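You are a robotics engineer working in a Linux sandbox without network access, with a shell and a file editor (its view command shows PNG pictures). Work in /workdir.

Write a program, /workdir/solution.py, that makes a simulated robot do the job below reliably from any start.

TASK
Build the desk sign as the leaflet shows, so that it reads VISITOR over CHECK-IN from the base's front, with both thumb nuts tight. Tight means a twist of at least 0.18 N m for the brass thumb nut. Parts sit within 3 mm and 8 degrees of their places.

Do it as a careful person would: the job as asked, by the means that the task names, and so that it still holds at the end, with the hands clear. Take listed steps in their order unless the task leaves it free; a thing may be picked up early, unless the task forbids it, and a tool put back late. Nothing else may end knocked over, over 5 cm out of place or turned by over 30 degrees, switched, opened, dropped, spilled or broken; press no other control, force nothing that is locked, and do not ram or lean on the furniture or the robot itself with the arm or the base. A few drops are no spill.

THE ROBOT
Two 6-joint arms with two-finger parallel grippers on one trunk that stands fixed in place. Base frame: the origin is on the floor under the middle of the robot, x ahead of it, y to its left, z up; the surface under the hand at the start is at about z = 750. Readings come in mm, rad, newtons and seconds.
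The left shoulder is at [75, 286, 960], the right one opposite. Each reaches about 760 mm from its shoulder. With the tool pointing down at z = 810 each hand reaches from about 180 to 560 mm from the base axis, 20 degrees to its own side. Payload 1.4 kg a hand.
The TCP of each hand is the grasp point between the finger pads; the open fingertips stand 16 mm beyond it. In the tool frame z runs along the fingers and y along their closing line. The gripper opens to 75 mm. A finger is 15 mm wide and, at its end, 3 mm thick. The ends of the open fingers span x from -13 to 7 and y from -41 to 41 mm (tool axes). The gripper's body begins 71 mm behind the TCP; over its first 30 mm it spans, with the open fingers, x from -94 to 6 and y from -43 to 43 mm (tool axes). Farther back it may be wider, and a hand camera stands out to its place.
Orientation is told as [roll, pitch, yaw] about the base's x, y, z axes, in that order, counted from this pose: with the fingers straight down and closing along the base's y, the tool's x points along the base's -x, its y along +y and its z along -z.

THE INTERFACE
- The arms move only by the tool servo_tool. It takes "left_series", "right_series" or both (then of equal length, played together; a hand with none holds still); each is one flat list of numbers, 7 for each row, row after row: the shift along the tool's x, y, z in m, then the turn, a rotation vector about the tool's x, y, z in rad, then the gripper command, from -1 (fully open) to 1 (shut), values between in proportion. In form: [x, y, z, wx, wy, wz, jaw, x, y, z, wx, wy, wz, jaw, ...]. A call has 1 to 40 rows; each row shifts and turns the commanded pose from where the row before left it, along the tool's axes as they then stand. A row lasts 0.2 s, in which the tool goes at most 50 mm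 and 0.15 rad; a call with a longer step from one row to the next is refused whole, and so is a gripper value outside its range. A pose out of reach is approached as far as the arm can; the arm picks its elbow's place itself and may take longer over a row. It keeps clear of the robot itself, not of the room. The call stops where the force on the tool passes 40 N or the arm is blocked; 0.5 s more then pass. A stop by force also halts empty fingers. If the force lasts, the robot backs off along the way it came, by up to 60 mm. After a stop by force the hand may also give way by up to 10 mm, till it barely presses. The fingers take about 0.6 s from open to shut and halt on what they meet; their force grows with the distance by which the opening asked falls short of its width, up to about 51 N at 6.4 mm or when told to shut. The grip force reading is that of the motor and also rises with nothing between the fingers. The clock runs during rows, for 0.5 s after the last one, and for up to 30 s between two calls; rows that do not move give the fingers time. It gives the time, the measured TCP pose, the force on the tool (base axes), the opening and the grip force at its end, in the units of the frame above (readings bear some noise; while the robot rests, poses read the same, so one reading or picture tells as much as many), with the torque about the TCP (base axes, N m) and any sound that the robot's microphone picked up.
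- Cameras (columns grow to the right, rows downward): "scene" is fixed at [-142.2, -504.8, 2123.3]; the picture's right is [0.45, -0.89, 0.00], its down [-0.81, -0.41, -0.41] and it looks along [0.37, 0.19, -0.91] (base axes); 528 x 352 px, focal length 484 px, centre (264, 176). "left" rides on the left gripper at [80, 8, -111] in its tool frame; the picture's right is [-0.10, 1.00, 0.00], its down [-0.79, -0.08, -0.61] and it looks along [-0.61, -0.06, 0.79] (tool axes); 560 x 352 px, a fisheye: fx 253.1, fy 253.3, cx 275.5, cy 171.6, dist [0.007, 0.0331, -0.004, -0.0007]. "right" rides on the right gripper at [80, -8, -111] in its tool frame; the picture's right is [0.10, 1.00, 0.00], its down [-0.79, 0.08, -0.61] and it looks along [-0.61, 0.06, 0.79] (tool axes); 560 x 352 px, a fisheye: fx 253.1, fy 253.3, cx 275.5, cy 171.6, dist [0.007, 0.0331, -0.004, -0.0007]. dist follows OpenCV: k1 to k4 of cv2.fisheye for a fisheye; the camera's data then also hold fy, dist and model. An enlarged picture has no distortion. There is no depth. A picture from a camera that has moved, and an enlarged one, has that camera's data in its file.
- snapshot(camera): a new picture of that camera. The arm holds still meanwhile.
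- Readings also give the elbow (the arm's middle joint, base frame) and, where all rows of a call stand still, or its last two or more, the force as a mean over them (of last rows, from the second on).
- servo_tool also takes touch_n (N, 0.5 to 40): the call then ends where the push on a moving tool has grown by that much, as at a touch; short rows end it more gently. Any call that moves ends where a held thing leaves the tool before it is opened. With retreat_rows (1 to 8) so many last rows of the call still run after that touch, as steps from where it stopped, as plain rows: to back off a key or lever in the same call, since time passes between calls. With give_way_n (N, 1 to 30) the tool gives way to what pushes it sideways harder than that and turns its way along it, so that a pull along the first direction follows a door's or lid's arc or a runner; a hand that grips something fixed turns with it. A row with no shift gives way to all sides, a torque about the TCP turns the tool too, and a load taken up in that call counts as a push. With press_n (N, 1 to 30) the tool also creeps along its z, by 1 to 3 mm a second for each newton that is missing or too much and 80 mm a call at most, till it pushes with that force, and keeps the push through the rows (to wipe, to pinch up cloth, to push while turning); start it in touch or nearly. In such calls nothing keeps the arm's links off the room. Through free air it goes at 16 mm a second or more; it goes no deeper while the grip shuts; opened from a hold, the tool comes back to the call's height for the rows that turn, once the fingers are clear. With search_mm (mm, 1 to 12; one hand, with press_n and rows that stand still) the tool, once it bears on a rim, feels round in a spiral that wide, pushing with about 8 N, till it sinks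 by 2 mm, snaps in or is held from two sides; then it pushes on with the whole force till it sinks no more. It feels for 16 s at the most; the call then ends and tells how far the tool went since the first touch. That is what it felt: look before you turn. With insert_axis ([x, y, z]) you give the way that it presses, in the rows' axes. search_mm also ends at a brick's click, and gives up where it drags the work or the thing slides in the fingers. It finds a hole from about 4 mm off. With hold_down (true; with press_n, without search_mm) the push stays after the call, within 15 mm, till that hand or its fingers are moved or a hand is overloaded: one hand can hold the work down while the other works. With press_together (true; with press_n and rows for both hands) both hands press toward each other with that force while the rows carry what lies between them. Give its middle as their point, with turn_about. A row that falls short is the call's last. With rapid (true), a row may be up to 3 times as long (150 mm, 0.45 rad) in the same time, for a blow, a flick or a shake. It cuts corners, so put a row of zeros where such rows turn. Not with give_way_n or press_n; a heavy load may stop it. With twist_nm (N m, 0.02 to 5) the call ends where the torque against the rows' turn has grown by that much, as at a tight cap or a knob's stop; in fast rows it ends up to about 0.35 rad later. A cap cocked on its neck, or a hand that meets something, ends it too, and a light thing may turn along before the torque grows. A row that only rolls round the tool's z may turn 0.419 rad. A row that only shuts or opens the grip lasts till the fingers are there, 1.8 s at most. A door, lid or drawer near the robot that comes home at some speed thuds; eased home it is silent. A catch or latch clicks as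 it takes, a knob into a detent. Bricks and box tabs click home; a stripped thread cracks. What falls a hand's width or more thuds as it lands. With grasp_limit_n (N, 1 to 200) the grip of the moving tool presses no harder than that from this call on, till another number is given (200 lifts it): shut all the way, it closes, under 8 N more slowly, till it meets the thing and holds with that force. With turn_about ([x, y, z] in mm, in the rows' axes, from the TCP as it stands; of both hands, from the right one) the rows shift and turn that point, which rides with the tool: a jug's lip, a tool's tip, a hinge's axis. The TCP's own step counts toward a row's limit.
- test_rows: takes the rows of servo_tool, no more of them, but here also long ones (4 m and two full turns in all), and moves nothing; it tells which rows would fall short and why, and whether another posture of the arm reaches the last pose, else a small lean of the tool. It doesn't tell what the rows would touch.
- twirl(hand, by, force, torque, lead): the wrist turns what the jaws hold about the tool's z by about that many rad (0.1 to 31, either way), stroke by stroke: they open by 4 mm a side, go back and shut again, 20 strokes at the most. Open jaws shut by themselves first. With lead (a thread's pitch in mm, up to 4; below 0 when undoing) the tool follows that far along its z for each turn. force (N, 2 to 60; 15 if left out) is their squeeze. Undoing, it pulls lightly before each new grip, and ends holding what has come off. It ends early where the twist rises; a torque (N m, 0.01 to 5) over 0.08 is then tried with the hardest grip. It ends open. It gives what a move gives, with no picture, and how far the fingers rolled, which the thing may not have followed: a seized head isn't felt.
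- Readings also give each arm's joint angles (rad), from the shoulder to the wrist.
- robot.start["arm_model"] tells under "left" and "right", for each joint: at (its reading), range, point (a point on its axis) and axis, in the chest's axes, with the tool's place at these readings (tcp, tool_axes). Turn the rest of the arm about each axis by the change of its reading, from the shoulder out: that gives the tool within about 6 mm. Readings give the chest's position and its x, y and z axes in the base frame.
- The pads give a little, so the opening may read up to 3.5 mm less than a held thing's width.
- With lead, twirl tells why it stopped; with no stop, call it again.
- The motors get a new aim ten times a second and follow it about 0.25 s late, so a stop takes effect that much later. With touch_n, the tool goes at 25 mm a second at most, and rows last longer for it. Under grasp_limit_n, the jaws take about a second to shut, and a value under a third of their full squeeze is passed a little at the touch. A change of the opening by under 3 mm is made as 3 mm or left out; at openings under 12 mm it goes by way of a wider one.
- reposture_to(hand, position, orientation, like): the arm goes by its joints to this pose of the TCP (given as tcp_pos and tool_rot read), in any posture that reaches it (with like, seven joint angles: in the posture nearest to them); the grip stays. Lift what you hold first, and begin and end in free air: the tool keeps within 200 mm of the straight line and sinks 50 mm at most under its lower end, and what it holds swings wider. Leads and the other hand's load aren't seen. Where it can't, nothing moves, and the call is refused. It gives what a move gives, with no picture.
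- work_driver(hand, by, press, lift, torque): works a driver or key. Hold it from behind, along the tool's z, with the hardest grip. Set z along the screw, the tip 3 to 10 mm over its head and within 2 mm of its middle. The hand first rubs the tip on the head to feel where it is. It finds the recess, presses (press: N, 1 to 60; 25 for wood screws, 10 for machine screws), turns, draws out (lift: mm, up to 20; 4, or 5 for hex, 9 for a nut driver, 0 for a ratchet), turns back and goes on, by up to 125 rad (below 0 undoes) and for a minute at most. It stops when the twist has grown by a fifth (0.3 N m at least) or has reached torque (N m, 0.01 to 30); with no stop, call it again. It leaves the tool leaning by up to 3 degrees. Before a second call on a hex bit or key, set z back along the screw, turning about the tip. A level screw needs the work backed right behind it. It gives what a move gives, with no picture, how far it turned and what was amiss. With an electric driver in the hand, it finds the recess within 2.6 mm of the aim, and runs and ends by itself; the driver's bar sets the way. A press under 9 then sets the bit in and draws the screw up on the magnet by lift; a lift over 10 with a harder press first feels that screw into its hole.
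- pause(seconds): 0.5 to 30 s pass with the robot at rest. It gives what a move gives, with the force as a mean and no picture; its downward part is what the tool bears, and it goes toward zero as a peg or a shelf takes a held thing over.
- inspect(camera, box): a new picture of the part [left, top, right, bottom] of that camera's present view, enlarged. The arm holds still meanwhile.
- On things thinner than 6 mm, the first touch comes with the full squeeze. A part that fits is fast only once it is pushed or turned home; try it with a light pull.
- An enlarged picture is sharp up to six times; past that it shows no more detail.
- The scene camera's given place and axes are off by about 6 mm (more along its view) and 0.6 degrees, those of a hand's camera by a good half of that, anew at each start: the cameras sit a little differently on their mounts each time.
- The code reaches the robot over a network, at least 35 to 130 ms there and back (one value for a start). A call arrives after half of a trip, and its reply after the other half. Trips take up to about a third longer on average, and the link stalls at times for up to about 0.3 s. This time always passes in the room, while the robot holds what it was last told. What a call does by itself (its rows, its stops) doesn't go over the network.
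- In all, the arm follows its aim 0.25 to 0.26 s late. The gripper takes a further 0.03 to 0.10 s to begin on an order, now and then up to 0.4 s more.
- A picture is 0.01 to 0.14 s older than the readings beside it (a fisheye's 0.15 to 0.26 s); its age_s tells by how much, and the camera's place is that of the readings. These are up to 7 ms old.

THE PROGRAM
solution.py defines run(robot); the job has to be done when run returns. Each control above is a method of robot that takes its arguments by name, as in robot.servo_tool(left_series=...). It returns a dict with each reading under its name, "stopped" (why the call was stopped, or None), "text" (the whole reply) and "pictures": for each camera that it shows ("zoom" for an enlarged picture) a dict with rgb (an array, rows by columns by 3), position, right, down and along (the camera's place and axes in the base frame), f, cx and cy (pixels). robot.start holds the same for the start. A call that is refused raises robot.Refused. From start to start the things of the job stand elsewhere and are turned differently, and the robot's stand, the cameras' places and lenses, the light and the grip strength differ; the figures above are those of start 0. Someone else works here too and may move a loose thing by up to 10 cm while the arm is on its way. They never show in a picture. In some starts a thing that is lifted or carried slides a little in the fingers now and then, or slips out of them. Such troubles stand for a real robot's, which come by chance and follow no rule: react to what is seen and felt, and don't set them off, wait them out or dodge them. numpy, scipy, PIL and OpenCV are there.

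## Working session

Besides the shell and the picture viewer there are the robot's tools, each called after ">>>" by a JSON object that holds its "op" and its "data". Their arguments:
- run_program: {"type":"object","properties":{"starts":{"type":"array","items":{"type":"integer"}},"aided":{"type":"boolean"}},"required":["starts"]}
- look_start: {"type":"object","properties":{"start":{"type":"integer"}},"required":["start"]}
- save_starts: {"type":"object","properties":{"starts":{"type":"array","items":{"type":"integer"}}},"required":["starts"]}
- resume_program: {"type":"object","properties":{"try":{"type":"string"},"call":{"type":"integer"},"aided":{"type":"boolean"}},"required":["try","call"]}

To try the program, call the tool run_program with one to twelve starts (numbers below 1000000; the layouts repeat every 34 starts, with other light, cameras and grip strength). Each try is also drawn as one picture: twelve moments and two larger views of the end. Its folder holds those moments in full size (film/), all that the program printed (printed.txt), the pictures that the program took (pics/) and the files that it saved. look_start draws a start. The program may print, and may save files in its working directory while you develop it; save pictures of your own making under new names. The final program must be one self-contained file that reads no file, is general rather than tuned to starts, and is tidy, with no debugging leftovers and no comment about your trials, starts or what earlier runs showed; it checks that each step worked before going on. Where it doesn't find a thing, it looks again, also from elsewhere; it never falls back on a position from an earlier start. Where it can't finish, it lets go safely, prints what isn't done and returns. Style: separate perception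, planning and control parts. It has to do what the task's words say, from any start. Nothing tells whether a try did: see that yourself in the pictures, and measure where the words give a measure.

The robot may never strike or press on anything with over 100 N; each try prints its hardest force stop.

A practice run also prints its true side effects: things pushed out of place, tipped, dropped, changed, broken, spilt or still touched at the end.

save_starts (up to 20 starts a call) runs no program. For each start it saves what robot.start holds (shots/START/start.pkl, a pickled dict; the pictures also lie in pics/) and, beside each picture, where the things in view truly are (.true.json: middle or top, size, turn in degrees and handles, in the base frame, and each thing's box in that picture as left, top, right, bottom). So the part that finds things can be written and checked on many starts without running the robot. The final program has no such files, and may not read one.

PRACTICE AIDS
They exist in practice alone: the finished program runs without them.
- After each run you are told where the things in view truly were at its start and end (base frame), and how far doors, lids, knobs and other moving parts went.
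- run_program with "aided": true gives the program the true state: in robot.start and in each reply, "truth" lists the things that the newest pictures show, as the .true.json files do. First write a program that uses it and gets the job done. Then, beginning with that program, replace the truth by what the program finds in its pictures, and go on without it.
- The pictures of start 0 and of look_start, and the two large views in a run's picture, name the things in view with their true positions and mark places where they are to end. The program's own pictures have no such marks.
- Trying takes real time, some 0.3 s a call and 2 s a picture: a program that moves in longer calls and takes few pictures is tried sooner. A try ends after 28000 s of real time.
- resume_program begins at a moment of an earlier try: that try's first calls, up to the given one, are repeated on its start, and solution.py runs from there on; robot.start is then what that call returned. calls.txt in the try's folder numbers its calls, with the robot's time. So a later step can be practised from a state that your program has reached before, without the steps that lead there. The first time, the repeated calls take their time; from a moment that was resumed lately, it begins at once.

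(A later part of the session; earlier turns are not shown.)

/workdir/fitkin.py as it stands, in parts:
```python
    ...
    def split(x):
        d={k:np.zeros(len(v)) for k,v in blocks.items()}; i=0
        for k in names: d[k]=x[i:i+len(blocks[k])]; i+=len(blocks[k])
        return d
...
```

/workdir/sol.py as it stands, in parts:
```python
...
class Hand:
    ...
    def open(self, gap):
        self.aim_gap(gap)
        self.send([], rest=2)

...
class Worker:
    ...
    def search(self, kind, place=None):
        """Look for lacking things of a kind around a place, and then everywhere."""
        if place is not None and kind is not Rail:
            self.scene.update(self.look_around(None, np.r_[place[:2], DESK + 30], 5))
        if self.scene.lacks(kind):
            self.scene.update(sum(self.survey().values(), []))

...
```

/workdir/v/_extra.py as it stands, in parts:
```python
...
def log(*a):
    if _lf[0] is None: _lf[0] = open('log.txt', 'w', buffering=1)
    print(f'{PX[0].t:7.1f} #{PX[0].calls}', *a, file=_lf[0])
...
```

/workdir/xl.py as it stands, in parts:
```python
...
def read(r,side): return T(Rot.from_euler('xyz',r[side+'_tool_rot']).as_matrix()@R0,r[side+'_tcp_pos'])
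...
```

```bash
cd /workdir; grep -c TROUBLE runs/037_start*/log.txt; python - <<'EOF'
import re
L=open('runs/037_start35/log.txt').read().split('\n')
blocks=[];cur=None
for i,l in enumerate(L):
    if 'TRIM' in l: cur=[l]; blocks.append(cur)
    elif cur is not None and ('want' in l or ' err' in l or re.search(r' trim \d',l)): cur.append(l)
    else: cur=None
n=0
for b in blocks:
    m=re.search(r' trim ([\d.]+)',b[-1])
    if m and float(m.group(1))>3 and '1.2' in b[0][:50]:
        print('\n'.join(re.sub(r'\s+',' ',x)[:230] for x in b)); n+=1
        if n>5: break
EOF
```

```text
runs/037_start35/log.txt:10
runs/037_start49/log.txt:12
 308.2 #145 TRIM left (1.2,) joints [-0.45 1.16 0.86 0.66 0.28 -0.47] band [ 4.2 15.6 16.3 9.4 9.4 10.6] err [ 0.3 0.3 0.1 -0.7 -0.7 -1.8]
 310.0 #146 want [ -7.2 10.9 -16.2 15.1 6.8 0. ] got [ -5.5 20.9 -36.1 21.9 3.8 -0.5] lead0 [ 4.2 15.6 -16.3 -9.4 -9.4 10.6] lead1 [ -4.5 15.6 -16.3 8.4 9.8 10.6] anch [ 1. 1. -1. -1. -1. 1.]
 310.0 #146 err [ 0.1 0.1 0.1 -2.2 0.4 -0.1] F [-11.0, 5.6, 0.1]
 311.7 #147 want [ -1.7 -12. 21.2 -8.3 0. 0. ] got [-0.4 -4.8 23.7 -2.4 0.6 1.6] lead0 [ -4.5 15.6 -16.3 8.4 9.8 10.6] lead1 [ -4.5 -16.7 15.9 -9.2 9.2 9. ] anch [-1. 1. -1. 1. 1. 0.]
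 311.7 #147 err [-0.4 -0.9 0.2 2.9 -2. 5.3] F [8.6, -3.9, -0.1]
 313.5 #148 want [ 0. -7.3 -3.8 -5.9 0. 0. ] got [ -0.1 0.4 -16.7 -13.3 1.1 0.5] lead0 [ -4.5 -16.7 15.9 -9.2 9.2 9. ] lead1 [ -4.4 -16.7 -14.4 -9.2 8.2 8.5] anch [ 0. -1. 1. -1. 0. 0.]
 313.5 #148 err [ 0.2 0.6 0.2 -3.7 1.1 -0.3] F [5.9, -3.6, -1.1]
 313.5 #148 trim 3.9
 968.9 #462 TRIM right (1.2,) joints [-0.42 1.19 0.67 1.28 0.01 -2. ] band [ 1.6 18.1 18.1 15.7 9. 11.6] err [-0.8 0.6 -0.4 -4.9 -5.3 -1.5]
 970.6 #463 want [-11.7 -9.5 23.7 -11.6 -20.7 0. ] got [ -5.6 -2.1 24.6 -16.7 -13.7 -0.5] lead0 [ 1.6 18.1 18.1 -15.7 9. -11.6] lead1 [ -2.5 -19.2 18.1 -15.7 -10.1 -11.1] anch [ 1. 1. 1. -1. 1. -1.]
 970.6 #463 err [-0.4 -0. -0.3 -1.9 -4. 4.2] F [9.2, -4.2, 0.2]
 972.4 #464 want [-6.1 -7.4 0. 7.7 -7. 0. ] got [-6. 1.5 -3.3 29.3 -7.3 -1.7] lead0 [ -2.5 -19.2 18.1 -15.7 -10.1 -11.1] lead1 [ -2.5 -19.2 18.1 14.2 -10.1 -9.4] anch [-1. -1. 1. -1. -1. 0.]
 972.4 #464 err [-0.7 -1.5 -0.1 5.2 -2.5 4.2] F [5.1, -1.7, -1.0]
 974.2 #465 want [ 0. -8.9 2.4 -24.2 0. 0. ] got [ 0.1 -2.3 4.1 -41.6 -2.5 1.8] lead0 [ -2.5 -19.2 18.1 14.2 -10.1 -9.4] lead1 [ -2.5 -19.2 18.1 -12.7 -10.1 -11.2] anch [-1. 0. 0. 1. -1. 0.]
 974.2 #465 err [ 0.4 0.4 0. -2.2 1.4 3.5] F [11.8, -4.5, -0.3]
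 974.2 #465 trim 4.4
 1154.6 #548 TRIM right (1.2,) joints [ 1.01 1.14 0.89 0.42 0.27 -0.3 ] band [ 2.1 17.5 14.4 11.6 11.3 11.6] err [ -1.4 1. 0.5 -7.5 -3.5 -10.6]
 1156.4 #549 want [ 7.1 8.1 14.3 9.3 4.6 0. ] got [ 6. 15.1 14.2 11.5 13.3 1.1] lead0 [ 2.1 17.5 -14.4 11.6 -11.3 11.6] lead1 [ 2.1 17.5 14.4 11.6 10. 10.5] anch [ 1. 1. -1. 1. -1. 1.]
 1156.4 #549 err [ 0.2 -0.7 -0.1 1.5 1.1 4.1] F [1.1, -0.2, 2.8]
 1158.2 #550 want [ 0. -8.8 0. -4.8 -11.9 0. ] got [ 2.3 -1.5 0.8 0.1 -15.7 0.5] lead0 [ 2.1 17.5 14.4 11.6 10. 10.5] lead1 [ 2.1 -18.6 13.7 -12.4 -9.5 10. ] anch [1. 1. 1. 1. 1. 0.]
 1158.2 #550 err [ 0.7 -0.3 0.2 1.4 2. 5.2] F [1.2, 2.4, -0.4]
 1159.9 #551 want [-5.3 -7.3 0. -4.9 7. 0. ] got [-2.5 -1.3 0.4 0.8 3.1 -1.2] lead0 [ 2.1 -18.6 13.7 -12.4 -9.5 10. ] lead1 [ -2.5 -18.6 13.2 -12.4 10.1 11.1] anch [ 1. -1. 0. 0. -1. 0.]
 1159.9 #551 err [ 0.7 -0.3 0. 2.2 1.6 4.7] F [-1.4, -2.3, -0.9]
 1159.9 #551 trim 5.4
 1311.0 #612 TRIM right (1.2,) joints [-0.07 0.99 1.11 0.84 -0.3 0.97] band [ 0.3 21. 13.3 12.9 10.2 11. ] err [ 0.4 -0. -0.2 0.6 3.5 0.5]
 1312.8 #613 want [ 7.3 2.6 -7.5 10.6 4.9 12.5] got [ 1.9 0.1 -2.2 13. 2.7 11.5] lead0 [ -0.3 21. -13.3 -12.9 10.2 -11. ] lead1 [ 1.1 21. -13.3 12.5 10.2 11.1] anch [-1. 1. 0. -1. 0. -1.]
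 1312.8 #613 err [ 0.1 -0.3 0.3 2.1 2.7 0.2] F [-9.8, -1.2, 0.4]
 1314.5 #614 want [ 5.5 2.5 -5.2 -4.9 0. 0. ] got [ 3. 3.8 -14. -6.2 0.8 4.5] lead0 [ 1.1 21. -13.3 12.5 10.2 11.1] lead1 [ 1.1 21. -13.3 -12.4 9.4 6.6] anch [ 1. 0. -1. 1. 1. 1.]
 1314.5 #614 err [ 0.1 0.5 0.3 -2.8 1.3 -1.7] F [-6.1, 0.0, 1.6]
 1316.3 #615 want [ 2.5 -3.1 10.1 3.8 0. 0. ] got [ 1. -1.6 16.1 4.3 0.2 -0. ] lead0 [ 1.1 21. -13.3 -12.4 9.4 6.6] lead1 [ 1.1 -21.2 12.4 12.3 9.3 6.7] anch [ 1. 1. -1. -1. 0. 0.]
 1316.3 #615 err [ 0. -0.4 0.3 2.2 0.4 2.3] F [8.7, -0.6, -0.8]
 1316.3 #615 trim 3.2
 1903.5 #843 TRIM right (1.2,) joints [ 1.01 0.68 1.86 0.34 -0.32 -1.24] band [ 4.3 21.5 15.3 10. 11.9 11.9] err [-0. 0.5 -0.2 -0.4 -1.1 -2.7]
 1905.1 #844 want [-3. 5.4 0. 0. 6.9 0. ] got [-2.1 6.7 -2.8 -2.5 5.4 2. ] lead0 [ -4.3 21.5 -15.3 -10. 11.9 -11.9] lead1 [ -4.3 21.5 -15.3 -10. 11.9 -11.9] anch [-1. 1. -1. -1. 0. -1.]
 1905.1 #844 err [-0.1 0.2 -0.1 -0.6 -1.3 -0.3] F [-3.0, -4.8, 2.4]
 1906.8 #845 want [ 0. -3. 3.9 5.3 0. 0. ] got [-1. -3.9 14. 2.6 3.6 -3.5] lead0 [ -4.3 21.5 -15.3 -10. 11.9 -11.9] lead1 [ -3.4 -21.4 13.8 10.4 11.9 -8.4] anch [-1. 1. -1. -1. 1. 0.]
 1906.8 #845 err [ 0.3 -0.3 -0.2 1.7 2.4 1.9] F [1.6, 4.5, -3.6]
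 1908.6 #846 want [ 0. 0. -11.4 2.7 -5.4 0. ] got [ -0.3 1.2 -21.9 5.2 -6. 0.8] lead0 [ -3.4 -21.4 13.8 10.4 11.9 -8.4] lead1 [ -3.1 -21.4 -12.3 10.4 -11.8 -9.2] anch [ 0. -1. 1. 1. 1. 0.]
 1908.6 #846 err [-0.3 0.3 -0.1 -2.1 -2.8 -2.2] F [-0.3, -0.6, -2.5]
 1908.6 #846 trim 4.1
```

```bash
cd /workdir && cat > q32.py <<'EOF'
import re, numpy as np, sys
def arr(s): return np.array(s.replace(',',' ').split(),float)
rows=[];errs=[]
for f in sys.argv[1:]:
    cur=None
    for l in open(f):
        if 'TRIM' in l:
            a=re.findall(r'\[([^\]]*)\]',l); cur=dict(side=l.split()[3],q=arr(a[0]),band=arr(a[1]),k=0,kind=re.search(r'\((.*?)\)',l).group(1)); e=arr(a[2]); cur['e']=[max(np.linalg.norm(e[3:]),np.linalg.norm(e[:3])*1.047)]; errs.append(cur)
        elif ' want ' in l:
            a=[arr(x) for x in re.findall(r'\[([^\]]*)\]',l)]; rows.append((f,cur['k'],cur['q'],cur['band'],*a)); cur['k']+=1
        elif '     err' in l:
            e=arr(re.findall(r'\[([^\]]*)\]',l)[0]); cur['e'].append(max(np.linalg.norm(e[3:]),np.linalg.norm(e[:3])*1.047))
for kind in sorted({c['kind'] for c in errs}):
    for k in range(5):
        v=[c['e'][k] for c in errs if c['kind']==kind and len(c['e'])>k]
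        if v: print(kind,k,len(v),np.percentile(v,[25,50,75,90]).round(1))
W,G,L0,L1,A=(np.array([r[i] for r in rows]) for i in range(4,9)); K=np.array([r[1] for r in rows])
for j in range(6):
    for d in (1,-1,0):
        for rev in ((0,1) if d else (0,)):
            m=(np.sign(W[:,j])==d)&((L0[:,j]*d<0)==rev)
            e=G[m,j]-W[m,j]
            print('joint',j,'dir',d,'rev',rev,'n',m.sum(),'want %.1f'%W[m,j].mean(),'err mean %.1f sd %.1f'%(e.mean(),e.std()), 'slope %.2f'%(np.polyfit(W[m,j],G[m,j],1)[0] if d else 0))
EOF
python q32.py runs/037_start*/log.txt
```

```text
 0 8 [1.2 1.6 1.8 2.3]
 1 6 [0.7 1.4 2.4 2.9]
 2 3 [1.  1.4 1.5 1.5]
 3 2 [1.3 1.5 1.6 1.7]
0.7, 4 0 4 [2.4 2.8 3.2 3.7]
0.7, 4 1 4 [1.2 1.3 1.4 1.5]
0.7, 4 2 4 [0.9 1.1 1.4 1.4]
0.7, 4 3 4 [1.1 1.2 1.4 1.9]
0.7, 4 4 4 [0.7 0.9 1.3 1.9]
1.2, 0 61 [1.7 2.9 4.6 7.6]
1.2, 1 54 [1.2 2.1 3.9 4.7]
1.2, 2 40 [0.9 1.9 3.7 5.8]
1.2, 3 24 [1.2 2.  3.4 4.4]
1.5, 1 0 22 [2.2 3.6 5.1 6. ]
1.5, 1 1 20 [0.7 1.6 2.4 2.9]
1.8, 1 0 32 [0.6 0.9 1.6 2.2]
1.8, 1 1 7 [0.7 1.3 2.4 3.2]
joint 0 dir 1 rev 0 n 38 want 4.4 err mean 0.0 sd 2.0 slope 1.03
joint 0 dir 1 rev 1 n 20 want 6.8 err mean -1.0 sd 2.0 slope -0.02
joint 0 dir -1 rev 0 n 32 want -3.8 err mean 0.6 sd 1.5 slope 0.88
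joint 0 dir -1 rev 1 n 21 want -7.4 err mean 1.3 sd 2.5 slope 0.30
joint 0 dir 0 rev 0 n 61 want 0.0 err mean 0.2 sd 1.2 slope 0.00
joint 1 dir 1 rev 0 n 54 want 7.8 err mean 0.9 sd 3.0 slope 1.08
joint 1 dir 1 rev 1 n 7 want 10.4 err mean 1.6 sd 5.0 slope 1.11
joint 1 dir -1 rev 0 n 21 want -4.5 err mean 3.1 sd 3.2 slope -0.04
joint 1 dir -1 rev 1 n 54 want -6.1 err mean 0.5 sd 5.1 slope 0.87
joint 1 dir 0 rev 0 n 36 want 0.0 err mean 0.4 sd 3.0 slope 0.00
joint 2 dir 1 rev 0 n 48 want 7.7 err mean 2.1 sd 4.9 slope 1.17
joint 2 dir 1 rev 1 n 33 want 10.6 err mean 3.5 sd 7.7 slope 1.73
joint 2 dir -1 rev 0 n 18 want -6.8 err mean -2.2 sd 7.2 slope 0.88
joint 2 dir -1 rev 1 n 48 want -8.0 err mean -4.8 sd 6.3 slope 1.42
joint 2 dir 0 rev 0 n 25 want 0.0 err mean 0.8 sd 5.4 slope 0.00
joint 3 dir 1 rev 0 n 12 want 6.9 err mean 0.4 sd 5.7 slope 0.62
joint 3 dir 1 rev 1 n 49 want 7.8 err mean 2.2 sd 7.0 slope 1.54
joint 3 dir -1 rev 0 n 45 want -7.9 err mean -2.7 sd 5.1 slope 1.31
joint 3 dir -1 rev 1 n 24 want -9.9 err mean -1.9 sd 7.9 slope 1.14
joint 3 dir 0 rev 0 n 42 want 0.0 err mean -1.7 sd 5.1 slope 0.00
joint 4 dir 1 rev 0 n 15 want 5.2 err mean -0.2 sd 2.7 slope 1.10
joint 4 dir 1 rev 1 n 22 want 6.6 err mean -0.3 sd 3.0 slope 1.08
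joint 4 dir -1 rev 0 n 14 want -6.5 err mean 0.5 sd 3.1 slope 1.14
joint 4 dir -1 rev 1 n 34 want -7.4 err mean 0.4 sd 2.8 slope 0.93
joint 4 dir 0 rev 0 n 87 want 0.0 err mean -0.2 sd 2.0 slope 0.00
joint 5 dir 1 rev 0 n 1 want 10.5 err mean 8.4 sd 0.0 slope 0.90
joint 5 dir 1 rev 1 n 6 want 10.3 err mean 0.6 sd 2.3 slope 1.18/workdir/q32.py:23: RankWarning: Polyfit may be poorly conditioned
  print('joint',j,'dir',d,'rev',rev,'n',m.sum(),'want %.1f'%W[m,j].mean(),'err mean %.1f sd %.1f'%(e.mean(),e.std()), 'slope %.2f'%(np.polyfit(W[m,j],G[m,j],1)[0] if d else 0))
/workdir/q32.py:23: RuntimeWarning: Mean of empty slice.
  print('joint',j,'dir',d,'rev',rev,'n',m.sum(),'want %.1f'%W[m,j].mean(),'err mean %.1f sd %.1f'%(e.mean(),e.std()), 'slope %.2f'%(np.polyfit(W[m,j],G[m,j],1)[0] if d else 0))
numpy/_core/_methods.py:144: RuntimeWarning: invalid value encountered in scalar divide
  ret = ret.dtype.type(ret / rcount)
numpy/_core/_methods.py:222: RuntimeWarning: Degrees of freedom <= 0 for slice
  ret = _var(a, axis=axis, dtype=dtype, out=out, ddof=ddof,
numpy/_core/_methods.py:180: RuntimeWarning: invalid value encountered in divide
  arrmean = um.true_divide(arrmean, div, out=arrmean,
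numpy/_core/_methods.py:214: RuntimeWarning: invalid value encountered in scalar divide
  ret = ret.dtype.type(ret / rcount)
Traceback (most recent call last):
  File "/workdir/q32.py", line 23, in <module>
    print('joint',j,'dir',d,'rev',rev,'n',m.sum(),'want %.1f'%W[m,j].mean(),'err mean %.1f sd %.1f'%(e.mean(),e.std()), 'slope %.2f'%(np.polyfit(W[m,j],G[m,j],1)[0] if d else 0))
                                                                                                                                      ~~~~~~~~~~^^^^^^^^^^^^^^^^^
TypeError: expected non-empty vector for x
```

```bash
cd /workdir && cat > q33.py <<'EOF'
import sys; src=open('q32.py').read().split("for kind in sorted")[0]; exec(src)
np.set_printoptions(suppress=True,linewidth=170,precision=2)
W,G,L0,L1,A=(np.array([r[i] for r in rows]) for i in range(4,9)); Q=np.array([r[2] for r in rows]); B=np.array([r[3] for r in rows])
T=np.where(W!=0,np.sign(W)*B,L0); D=W+T-L0; E=G-W
for name,m in (('all',Q[:,2]>0),('stretched',Q[:,2]<1.0),('mid',(Q[:,2]>=1.0)&(Q[:,2]<1.5)),('folded',Q[:,2]>=1.5)):
    print(name,m.sum(),'sd',E[m].std(0))
    X=np.c_[D[m],np.ones(m.sum())]
    C=np.linalg.lstsq(X,E[m],rcond=None)[0]; print(C.T[1:4], 'res',(E[m]-X@C).std(0))
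for k in np.argsort(-np.abs(E[:,1:4]).max(1))[:25]: print(Q[k][1:4],'D',D[k][1:4],'W',W[k][1:4],'E',E[k][1:4],'L0',L0[k][1:4],rows[k][1])
EOF
python q33.py runs/037_start*/log.txt
```

```text
all 172 sd [1.83 3.97 7.01 6.48 2.48 2.25]
[[-0.03  0.01  0.01 -0.01  0.01 -0.02  1.14]
 [ 0.03  0.03  0.14  0.01 -0.01 -0.02  0.19]
 [-0.08 -0.04 -0.02  0.08  0.03  0.01 -1.26]] res [1.75 3.93 6.   6.   2.46 2.16]
stretched 34 sd [ 1.91  4.28  8.53 10.11  2.97  1.99]
[[ 0.05 -0.04  0.01  0.01  0.    0.    3.08]
 [ 0.07 -0.04  0.12  0.02 -0.06  0.   -1.71]
 [-0.06 -0.04 -0.03  0.11  0.1   0.   -0.39]] res [1.52 4.1  7.45 9.21 2.88 1.79]
mid 42 sd [1.81 3.12 8.99 6.31 1.95 2.07]
[[ 0.05 -0.08 -0.01 -0.02 -0.02 -0.11  1.5 ]
 [-0.07  0.04  0.18 -0.01  0.01  0.03  0.24]
 [-0.03 -0.05 -0.05  0.11  0.01 -0.08 -1.35]] res [1.43 2.47 7.44 5.42 1.77 1.87]
folded 96 sd [1.75 3.61 5.17 4.62 2.47 2.38]
[[-0.01  0.05 -0.01  0.01 -0.01 -0.02  0.05]
 [ 0.    0.05  0.12  0.01  0.   -0.03  0.85]
 [-0.06 -0.04 -0.01  0.05  0.01  0.04 -1.34]] res [1.63 3.3  4.12 4.36 2.4  2.13]
[1.03 1.03 0.86] D [ -6.  -51.1  36.7] W [ -7.  -16.7  11.3] E [  3.1 -28.   13.8] L0 [-16.   17.2 -12.7] 1
[1.12 0.97 0.43] D [ 17.9  43.8 -26.5] W [17.9 17.8 -7.2] E [  5.9   9.  -22.3] L0 [ 18.  -13.    6.6] 0
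[1.24 0.6  1.05] D [-54.6  65.5 -17.1] W [-13.6  31.9 -17.1] E [  5.3  22.2 -20.2] L0 [ 20.5 -16.8 -14.9] 0
[1.03 1.03 0.86] D [ -2.1  62.1 -40.7] W [ -3.1  29.2 -16.8] E [  8.3  22.2 -12.3] L0 [-16.  -15.7  11.2] 2
[1.19 0.67 1.28] D [-6.3  0.  39.1] W [-7.4  0.   7.7] E [ 8.9 -3.3 21.6] L0 [-19.2  18.1 -15.7] 1
[1.12 0.97 0.43] D [-43.6 -34.9  50.3] W [ -7.6 -10.3  24.9] E [ 4.6 -7.1 21.5] L0 [ 18.   11.6 -12.7] 1
[1.16 0.86 0.66] D [ 10.9 -16.2  33.9] W [ 10.9 -16.2  15.1] E [ 10.  -19.9   6.8] L0 [ 15.6 -16.3  -9.4] 0
[0.86 1.33 0.68] D [ 0. 46.  0.] W [0.  9.6 0. ] E [-2.2 18.7 -0.2] L0 [ 19.5 -18.2  11. ] 1
[0.6  2.25 0.73] D [-38.7 -40.9  -4. ] W [ -4.1 -10.1  -4. ] E [ -1.1 -17.8   4.5] L0 [ 17.3  15.4 -13.7] 0
[1.19 0.67 1.28] D [ -7.8   2.4 -54.1] W [ -8.9   2.4 -24.2] E [  6.6   1.7 -17.4] L0 [-19.2  18.1  14.2] 2
[1.12 0.97 0.43] D [ -4.   31.9 -48. ] W [ -4.6   8.4 -24.1] E [  5.6 -10.3  17.2] L0 [-18.6 -10.5  11.2] 2
[1.03 1.03 0.86] D [-39.8  19.1 -11.9] W [ -9.8  19.1 -11.9] E [ 7.  15.4 -8.3] L0 [ 15.   17.2 -12.7] 0
[1.02 1.05 0.86] D [ 6.1  8.5 -8.3] W [ 6.1  8.5 -8.3] E [ -4.4  15.2 -13. ] L0 [ 17.5  14.3 -11.7] 0
[1.1  1.11 0.12] D [2.5 5.  0. ] W [2.5 5.  0. ] E [ -1.    2.2 -15. ] L0 [ 17.4  12.5 -15.5] 0
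[0.6  2.25 0.73] D [37.5 48.3 -4.5] W [ 3.  19.  -4.5] E [ 2.6 15.  -2.5] L0 [-17.2 -13.9 -13.7] 1
[1.16 0.85 1.13] D [0.  4.3 0. ] W [0.  4.3 0. ] E [ 14.4 -10.3   4. ] L0 [ 19.8  15.5 -10.8] 0
[1.06 0.98 0.99] D [  0.  -42.2   6.3] W [  0.  -10.4   7.5] E [  2.2 -14.2   7.7] L0 [-14.7  15.9  10.5] 2
[-0.13  2.22  1.02] D [-42.1   3.1   0. ] W [-10.3   3.1   0. ] E [-14.2   8.1  -2.9] L0 [ 15.9  16.5 -13.2] 0
[0.42 2.09 0.66] D [  0.  -34.4  37.6] W [ 0.  -7.4 10.8] E [ 2.5 -5.3 13.5] L0 [ 17.1  13.5 -13.4] 0
[0.87 1.29 0.96] D [-36.3  43.2  31.7] W [-3.7 11.9  6.3] E [-0.1  7.4 13.2] L0 [ 16.3 -14.9 -12.7] 1
[1.16 0.86 0.66] D [ -6.2 -36.   -6.1] W [-7.3 -3.8 -5.9] E [  7.7 -12.9  -7.4] L0 [-16.7  15.9  -9.2] 2
[0.3  2.36 0.55] D [54.4 34.5  4.4] W [12.5  7.9  5.1] E [12.6  2.8 -1.9] L0 [-20.2 -12.8   9. ] 1
[0.95 1.13 0.7 ] D [15.5  0.   0. ] W [15.5  0.   0. ] E [  5.3 -12.5  -2.7] L0 [ 17.4 -15.  -12.5] 0
[1.16 0.85 1.13] D [ -6.2 -35.3  26. ] W [-7.3 -4.3  4.4] E [  5.  -12.1  12.4] L0 [-20.9  15.5 -10.8] 2
[1.11 0.94 0.45] D [ 19.5 -23.2  14.2] W [ 19.5 -23.2  14.2] E [ -3.4  10.8 -12.4] L0 [ 17.4 -15.5  16.3] 0
```

```bash
cd /workdir && for s in 35 49; do echo == $s; grep -E "TROUBLE|REPLY|tight (True|False)" runs/037_start$s/log.txt | cut -c1-190; tail -1 runs/037_start$s/log.txt | cut -c1-100; done
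```

```text
== 35
  465.3 #221 TROUBLE tile C doesn't sit in its slot TileC@[ 409 -183  789] < check_tiles put_tile work run <module> _run_code
 1233.7 #582 TROUBLE a tile can't be made out Tile@[677 -74 820] < study tile_with put_tile work run
 1870.2 #829  tight True
 1992.6 #886 TROUBLE the sign is not seen where it should be Base@[ 409 -200  750] < as_seen find_tip run tighten_nut work
 2081.9 #937 TROUBLE the sign is not seen where it should be Base@[ 409 -199  750] < as_seen find_tip run tighten_nut work
 2175.6 #988 TROUBLE the sign is not seen where it should be Base@[ 409 -199  750] < as_seen find_tip run tighten_nut work
 2266.2 #1039 TROUBLE the sign is not seen where it should be Base@[ 409 -199  750] < as_seen find_tip run tighten_nut work
 2359.2 #1090 TROUBLE the sign is not seen where it should be Base@[ 409 -199  750] < as_seen find_tip run tighten_nut work
 2449.3 #1141 TROUBLE the sign is not seen where it should be Base@[ 409 -199  750] < as_seen find_tip run tighten_nut work
 2541.8 #1192 TROUBLE the sign is not seen where it should be Base@[ 409 -199  750] < as_seen find_tip run tighten_nut work
 2631.9 #1243 TROUBLE the sign is not seen where it should be Base@[ 409 -199  750] < as_seen find_tip run tighten_nut work
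 2631.9 #1243 TROUBLE the sign is not seen where it should be Base@[ 409 -199  750] < as_seen find_t
== 49
 1075.7 #480 TROUBLE the tile has turned in the fingers None < choose_side __init__ put_tile work run <module>
 1870.7 #821   REPLY t: 1870.7 | left_tcp_pos: [195.0, 514.3, 986.4] | left_tool_rot: [-0.004, 0.001, 0.979] | left_wrist_force: [-0.3, 0.0, 0.2] | left_moment: [-0.01, -0.02, -0.02] | left_
 1870.7 #821 TROUBLE the right arm stopped: stopped in row 6 (right hand): the held thing left the tool; the commanded pose is now the measured one None < send follow push turn run_down run
 1978.6 #857   REPLY t: 1978.6 | left_tcp_pos: [195.1, 514.3, 986.5] | left_tool_rot: [-0.004, 0.001, 0.979] | left_wrist_force: [-0.6, 0.4, 0.5] | left_mean force: [-0.04, 0.04, 0.16] | lef
 1978.6 #857 TROUBLE the right arm stopped: stopped in row 16 (right hand): the held thing left the tool; the commanded pose is now the measured one None < send follow push turn run_down run
 2221.1 #934   REPLY t: 2221.1 | left_tcp_pos: [195.2, 514.3, 986.5] | left_tool_rot: [-0.002, 0.001, 0.981] | left_wrist_force: [-0.1, -0.4, -1.0] | left_moment: [0.01, 0.02, -0.03] | left_
 2221.1 #934 TROUBLE the right arm stopped: stopped in row 12 (right hand): the held thing left the tool; the commanded pose is now the measured one None < send follow push turn run_down run
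 2302.9 #970  tight True
 2391.8 #1006 TROUBLE the sign is not seen where it should be Base@[ 309 -151  750] < as_seen find_tip run tighten_nut work
 2477.4 #1056 TROUBLE the sign is not seen where it should be Base@[ 309 -150  750] < as_seen find_tip run tighten_nut work
 2574.1 #1107 TROUBLE the sign is not seen where it should be Base@[ 309 -150  750] < as_seen find_tip run tighten_nut work
 2668.7 #1158 TROUBLE the sign is not seen where it should be Base@[ 309 -150  750] < as_seen find_tip run tighten_nut work
 2764.8 #1209 TROUBLE the sign is not seen where it should be Base@[ 309 -150  750] < as_seen find_tip run tighten_nut work
 2860.1 #1260 TROUBLE the sign is not seen where it should be Base@[ 309 -150  750] < as_seen find_tip run tighten_nut work
 2957.2 #1311 TROUBLE the sign is not seen where it should be Base@[ 309 -150  750] < as_seen find_tip run tighten_nut work
 3052.2 #1362 TROUBLE the sign is not seen where it should be Base@[ 309 -150  750] < as_seen find_tip run tighten_nut work
 3052.2 #1362 TROUBLE the sign is not seen where it should be Base@[ 309 -150  750] < as_seen find_t
```

```bash
cd /workdir && cat src/30_shapes.py | sed -n 1,319p
```

```text
# ======================================================================================
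# Models: the things of the job and the gripper
# ======================================================================================
# Every part's x points away from the reader, its y to the reader's left and its z up.

DESK = 750.0
TILE = np.array([12.0, 30.0, 48.0])
SLOT_SIZE, SLOT_PITCH, SLOT_DEPTH = (13.2, 31.2), 34.0, 7.0
LOWER_ROW, UPPER_ROW = "CHECK-IN", "VISITOR"
HALF_LENGTH, POST_Y = 168.0, 152.0
PLATE_TOP, BASE_TOP = 6.0, 22.0
POST_STEPS = ((8.5, 63.5), (6.0, 119.5), (3.0, 143.5))
POST_TIP = POST_STEPS[-1][1]
NUT_HEAD, NUT_COLLAR, NUT_SEAT = (12.7, -3.0, 8.0), (8.0, -8.0, -3.0), 137.5
TRAY_TOP, TRAY_FLOOR, CRADLE_TOP = 11.0, 5.0, 14.0

# What tells the inner side of an edge from the outer one; from RIDGE on any change will do.
BLUE, WARM, BRASS, BRIGHT, DARK, DIM, RIDGE, BORE = range(8)
Edges = namedtuple("Edges", "points along inward cue")


def join_edges(parts):
    parts = [Edges(np.zeros((0, 3)), np.zeros((0, 3)), np.zeros((0, 3)), np.zeros(0, int)), *parts]
    return Edges(*(np.concatenate(column) for column in zip(*parts)))


def line_edge(start, end, inward, cue, step=3.0, trim=1.5):
    start, end = np.array(start, float), np.array(end, float)
    length = np.linalg.norm(end - start)
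    along = (end - start) / length
    count = max(2, int(length / step))
    points = start + np.linspace(trim, length - trim, count)[:, None] * along
    return Edges(points, np.tile(along, (count, 1)), np.tile(inward, (count, 1)) * 1.0,
                 np.full(count, cue))


def ring_edge(radius, height, centre, cue, outside=False, count=16):
    points = circle(radius, height, count, centre)
    radial = circle(1, 0, count)
    return Edges(points, np.cross(UP, radial), radial if outside else -radial, np.full(count, cue))


def box_outline(eye, low, high, cue, step, bevel=0.0, pinched=None):
    """The edges of a box that bound it as seen from the eye. If it is pinched along an axis, all
    edges in view that run from finger to finger count, and the more."""
    bounds, axes, parts = np.array([low, high], float), np.eye(3), []
    facing = np.array([eye < bounds[0], eye > bounds[1]])
    for a, b, c in ((0, 1, 2), (0, 2, 1), (1, 2, 0)):
        for i, j in itertools.product((0, 1), (0, 1)):
            faces = int(facing[i, a]) + facing[j, b]
            if faces == 1 or (faces == 2 and c == pinched):
                inward = (1 - 2 * i) * axes[a] + (1 - 2 * j) * axes[b]
                corner = bounds[i, a] * axes[a] + bounds[j, b] * axes[b] + bevel * inward
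                style = (DIM if faces == 1 else RIDGE, np.ptp(bounds[:, c]) / 20) if c == pinched else (cue, step)
                parts.append(line_edge(*corner + bounds[:, c, None] * axes[c], inward, *style))
    return parts


def cylinder_outline(eye, radius, bottom, top, centre, cue, step=3.0):
    offset = eye[:2] - centre
    if np.linalg.norm(offset) < radius + 3:
        return []
    parts = []
    for side in (-1, 1):
        angle = heading(offset) + side * np.arccos(radius / np.linalg.norm(offset))
        radial = np.array([np.cos(angle), np.sin(angle), 0])
        foot = np.r_[centre, 0] + radius * radial
        parts.append(line_edge(foot + bottom * UP, foot + top * UP, -radial, cue, step))
    return parts


def slot_y(index, count):
    return ((count - 1) / 2 - index) * SLOT_PITCH


def slot_rims(count, height):
    x, y = np.array(SLOT_SIZE) / 2
    parts = []
    for middle in slot_y(np.arange(count), count):
        for s in (-1, 1):
            parts.append(line_edge((s * x, middle - y, height), (s * x, middle + y, height),
                                   (s, 0, 0), BRIGHT, 5.0, 3.0))
            parts.append(line_edge((-x, middle + s * y, height), (x, middle + s * y, height),
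                                   (0, s, 0), BRIGHT, 3.0, 2.5))
    return parts


class Thing:
    """A rigid part: its pose, its convex pieces and the edges by which it is seen."""

    solids, pinched = (), None
    slack = (0.5 * DEG, 0.5)  # how far it may be off square and off the middle between the pads
    steadiness = 0.016  # the agreement that it takes to believe in a slide, per mm or degree

    def __init__(self, pose):
        self.pose = pose

    @property
    def bulk(self):
        """The pieces that a hand keeps clear of."""
        return self.solids

    @property
    def corners(self):
        return transform(self.pose, np.concatenate([solid.corners for solid in self.solids]))

    @property
    def place(self):
        return self.pose[:3, 3]

    def distance(self, points):
        local = transform(inverse(self.pose), points)
        return np.min([solid.distance(local) for solid in self.solids], axis=0)


class Tile(Thing):
    """Its origin is its middle; the letter is on the face toward -x."""

    solids = (Solid.box(-TILE / 2, TILE / 2),)
    radius, colour, name = 30.0, "blue", "a tile"
    core = box_corners((-2, -9, -17), (2, 9, 17))
    letter, slack = None, (0.05 * DEG, 0.15)

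    @property
    def aliases(self):
        """Turns that leave it looking the same, as far as is known."""
        same = self.letter is None or self.letter in SAME_UPSIDE_DOWN
        return [np.eye(4), *[frame(rot_x(np.pi))] * same]

    def pose_like(self, other):
        """Of the poses in which it fills the same room, the one most like another."""
        poses = [self.pose @ np.diag([x, y, x * y, 1]) for x in (1, -1) for y in (1, -1)]
        return max(poses, key=lambda pose: np.trace(pose[:3, :3].T @ other[:3, :3]))

    def outline(self, eye):
        return join_edges(box_outline(eye, -TILE / 2, TILE / 2, BLUE, 3.0, 0.25, self.pinched))


class Nut(Thing):
    """Its origin is its middle; z runs from the collar to the knurled head."""

    solids = (Solid.cylinder(*NUT_HEAD), Solid.cylinder(*NUT_COLLAR))
    radius, colour, name = 16.0, "brass", "a thumb nut"
    core = circle(8, 3, 8)
    aliases = [frame(rot_z(angle * DEG)) for angle in range(0, 360, 15)]

    def pose_like(self, other):
        """Its pose with its y level, so that the fingers can close along it."""
        axis = self.pose[:3, 2]
        level = unit(np.cross(UP, axis)) if abs(axis[2]) < 0.9999 else other[:3, 1] * (1, 1, 0)
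        return frame(np.c_[np.cross(unit(level), axis), unit(level), axis], self.place)

    def outline(self, eye):
        parts = []
        for radius, bottom, top in (NUT_HEAD, NUT_COLLAR):
            parts += cylinder_outline(eye, radius, bottom, top, (0, 0), BRASS, 2.0)
            for height, up in ((bottom, -1), (top, 1)):
                ring = ring_edge(radius, height, (0, 0), BRASS, count=32)
                bounds = ((eye[2] - height) * up > 0) != (((ring.points - eye) * ring.inward).sum(1) > 0)
                ring = ring._replace(inward=ring.inward - up * UP)
                parts.append(Edges(*(column[bounds] for column in ring)))
        edges = join_edges(parts)
        beyond = eye + 2 * (edges.points - 0.5 * edges.inward - eye)
        bounds = ~np.any([solid.hides(eye, beyond) for solid in self.solids], axis=0)
        bores = [ring_edge(3.1, height, (0, 0), BORE, count=24)
                 for height in (NUT_HEAD[2], NUT_COLLAR[1]) if unit(eye - height * UP)[2] * np.sign(height) > 0.25]
        return join_edges([Edges(*(column[bounds] for column in edges)), *bores])


class Tray(Thing):
    """A flat block with a grid of slots and the peg for a nut."""

    solids = (Solid.box((-100, -85, 0), (100, 85, TRAY_TOP)),
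              *(Solid.cylinder(2.5, TRAY_TOP, TRAY_TOP + 9, (-75, y)) for y in (-52, 0)))
    slots = [(x, y) for x in (75, 0) for y in (-52, 0, 52)] + [(-75, 52)]
    radius = 135.0


class Cradle(Thing):
    """A plate with two bars, across which the rails lie side by side."""

    solids = (Solid.box((-52, -98, 0), (52, 98, 4)),
              *(Solid.box((-52, y - 8, 0), (52, y + 8, CRADLE_TOP)) for y in (-90, 90)))
    radius = 115.0


class Leaflet(Thing):
    """A leaning board; its origin is the middle of its foot."""

    face = frame(rot_y(30 * DEG))
    solids = (Solid(np.r_[transform(face, box_corners((0, -212, 0), (6, 212, 308))),
                          box_corners((0, -212, 0), (170, 212, 0))]),)
    radius = 380.0
    plan_middle, plan_half = np.array([0, -100, 51.0]), np.array([0, 92.4, 22.4])

    def outline(self, eye):
        """The edges of the sign's dark plan, which is printed at the lower right."""
        ways = np.array([(0, -1, -1), (0, 1, -1), (0, 1, 1), (0, -1, 1)])
        corners = transform(self.face, self.plan_middle + ways * self.plan_half)
        return join_edges([line_edge(a, b, corners.mean(0) - (a + b) / 2, DARK, 5.0)
                           for a, b in zip(corners, np.roll(corners, 1, 0))])


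class Stand(Thing):
    """The slab on which the robot's arms stand; it reaches over the desk's edge."""

    bounds = ((-100, -435, 800), (160, 435, 860))
    solids = (Solid.box(*bounds), Solid.cylinder(60, 860, 1010, (60, -300)),
              Solid.cylinder(60, 860, 1010, (60, 300)))
    radius = 1200.0

    def outline(self, eye):
        edges = join_edges(box_outline(eye, *self.bounds, DARK, 15.0))
        return Edges(*(column[edges.points[:, 0] > 90] for column in edges))


class Base(Thing):
    """Its origin is on the desk, under the middle of the row of slots."""

    radius = 230.0
    posts = [(0.0, -POST_Y), (0.0, POST_Y)]
    strip = ((-20, -HALF_LENGTH, PLATE_TOP), (20, HALF_LENGTH, BASE_TOP))
    solids = (Solid.box(*strip), Solid.box((-45, -172, 0), (45, 172, PLATE_TOP)),
              *(Solid.cylinder(radius, BASE_TOP, top, post)
                for post in posts for radius, top in POST_STEPS))
    bulk = (*solids, *(Solid.cylinder(6, BASE_TOP, POST_TIP, post) for post in posts))
    row, height = LOWER_ROW, BASE_TOP
    rims = slot_rims(len(row), height)

    def outline(self, eye):
        parts = box_outline(eye, *self.strip, WARM, 8.0) + self.rims
        for post in self.posts:
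            bottom = BASE_TOP
            for radius, top in POST_STEPS:
                parts += cylinder_outline(eye, radius, bottom, top - 1, post, WARM)
                bottom = top
        return join_edges(parts)


class Rail(Thing):
    """Its origin is the middle of its underside."""

    radius, colour, row, steadiness = 170.0, "wood", UPPER_ROW, 0.004
    core = np.c_[np.tile((-9, 9), 12), np.linspace(-160, 160, 24), np.full(24, 9)]
    aliases = [np.eye(4), frame(rot_z(np.pi))]

    def __init__(self, pose, slotted):
        super().__init__(pose)
        self.slotted, self.name = slotted, "the slotted rail" if slotted else "the top rail"
        self.seat = POST_STEPS[0 if slotted else 1][1]
        self.height, self.hole = (14.0, 6.65) if slotted else (10.0, 3.75)
        self.bounds = ((-14, -HALF_LENGTH, 0), (14, HALF_LENGTH, self.height))
        self.solids = (Solid.box(*self.bounds),)
        self.rims = [ring_edge(self.hole, self.height, post, BRIGHT, True) for post in Base.posts]
        if slotted:
            self.rims += slot_rims(len(self.row), self.height)

    def outline(self, eye):
        return join_edges(box_outline(eye, *self.bounds, WARM, 8.0) + self.rims)


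class Fingertips(Thing):
    """The open fingers as their own camera sees them; they tell how it is mounted."""

    def __init__(self, picture):
        self.picture = picture

    @property
    def pose(self):
        return self.picture.tool

    def outline(self, eye):
        parts = []
        for s in (-1, 1):
            parts += [line_edge((6.9, s * 40.15, 12), (7, s * 43.65, -8), (0, -s, 0), DARK, 2, 0),
                      line_edge((7, s * 46.8, -18), (7, s * 57.7, -44), (0, -s, 0), DARK, 2.8, 0),
                      line_edge((-14.2, s * 37.5, 6), (-30.2, s * 37.5, -18), (0, s, 0), DARK, 2.8, 0),
                      line_edge((5.9, s * 38.5, 16), (5.9, s * 39.3, 16), (0, 0, -1), DARK, 0.25, 0)]
        return join_edges(parts)


FINGER_SECTIONS = ((16, -8, 3), (-10, -26, 6.5), (-48, -58, 22), (-60, -94, 23))


@functools.lru_cache(maxsize=None)
def gripper_solids(gap):
    """The fingers and the body, in the tool's frame."""
    def slab(z, back, thickness, side):
        return [(x, side * (gap / 2 + t), z) for x in (back, 7) for t in (0, thickness)]

    fingers = [Solid(slab(*lower, side) + slab(*upper, side))
               for side in (-1, 1) for lower, upper in zip(FINGER_SECTIONS, FINGER_SECTIONS[1:])]
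    width = max(43, gap / 2 + 23)
    return fingers + [Solid.box((-94, -width, -101), (7, width, -60)),
                      Solid.cylinder(32, -200, -101, (-44, 0))]


def arc(centre, radii, start, end):
    angles = np.linspace(start, end, 24) * DEG
    return list(np.c_[np.cos(angles), np.sin(angles)] * radii + centre)


STROKES = {
    "-": [[(-5, 0), (5, 0)]],
    "C": [arc((1, 0), (8.3, 11.7), 35, 325)],
    "E": [[(7, 11.5), (-6.5, 11.5), (-6.5, -11.5), (7, -11.5)], [(-6.5, 0), (4.5, 0)]],
    "H": [[(-7.3, 11.5), (-7.3, -11.5)], [(7.3, 11.5), (7.3, -11.5)], [(-7.3, 0), (7.3, 0)]],
    "I": [[(0, 11.5), (0, -11.5)]],
    "K": [[(-6.5, 11.5), (-6.5, -11.5)], [(7.3, 11.5), (-6.5, -2)], [(-2, 2), (7.5, -11.5)]],
    "N": [[(-7.3, -11.5), (-7.3, 11.5), (7.3, -11.5), (7.3, 11.5)]],
    "O": [arc((0, 0), (8.3, 11.7), 0, 360)],
    "R": [[(-6, -11.5), (-6, 11.5), *arc((1, 5.7), 5.8, 90, -90), (-6, 0)], [(0, 0), (7, -11.5)]],
    "S": [arc((0, 5.8), (6.5, 5.8), 25, 270) + arc((0, -5.8), (6.5, 5.8), 90, -155)],
    "T": [[(-8, 11.5), (8, 11.5)], [(0, 11.5), (0, -11.5)]],
    "V": [[(-8.3, 11.5), (0, -11.5), (8.3, 11.5)]],
}
SAME_UPSIDE_DOWN = "-HINOS"
```

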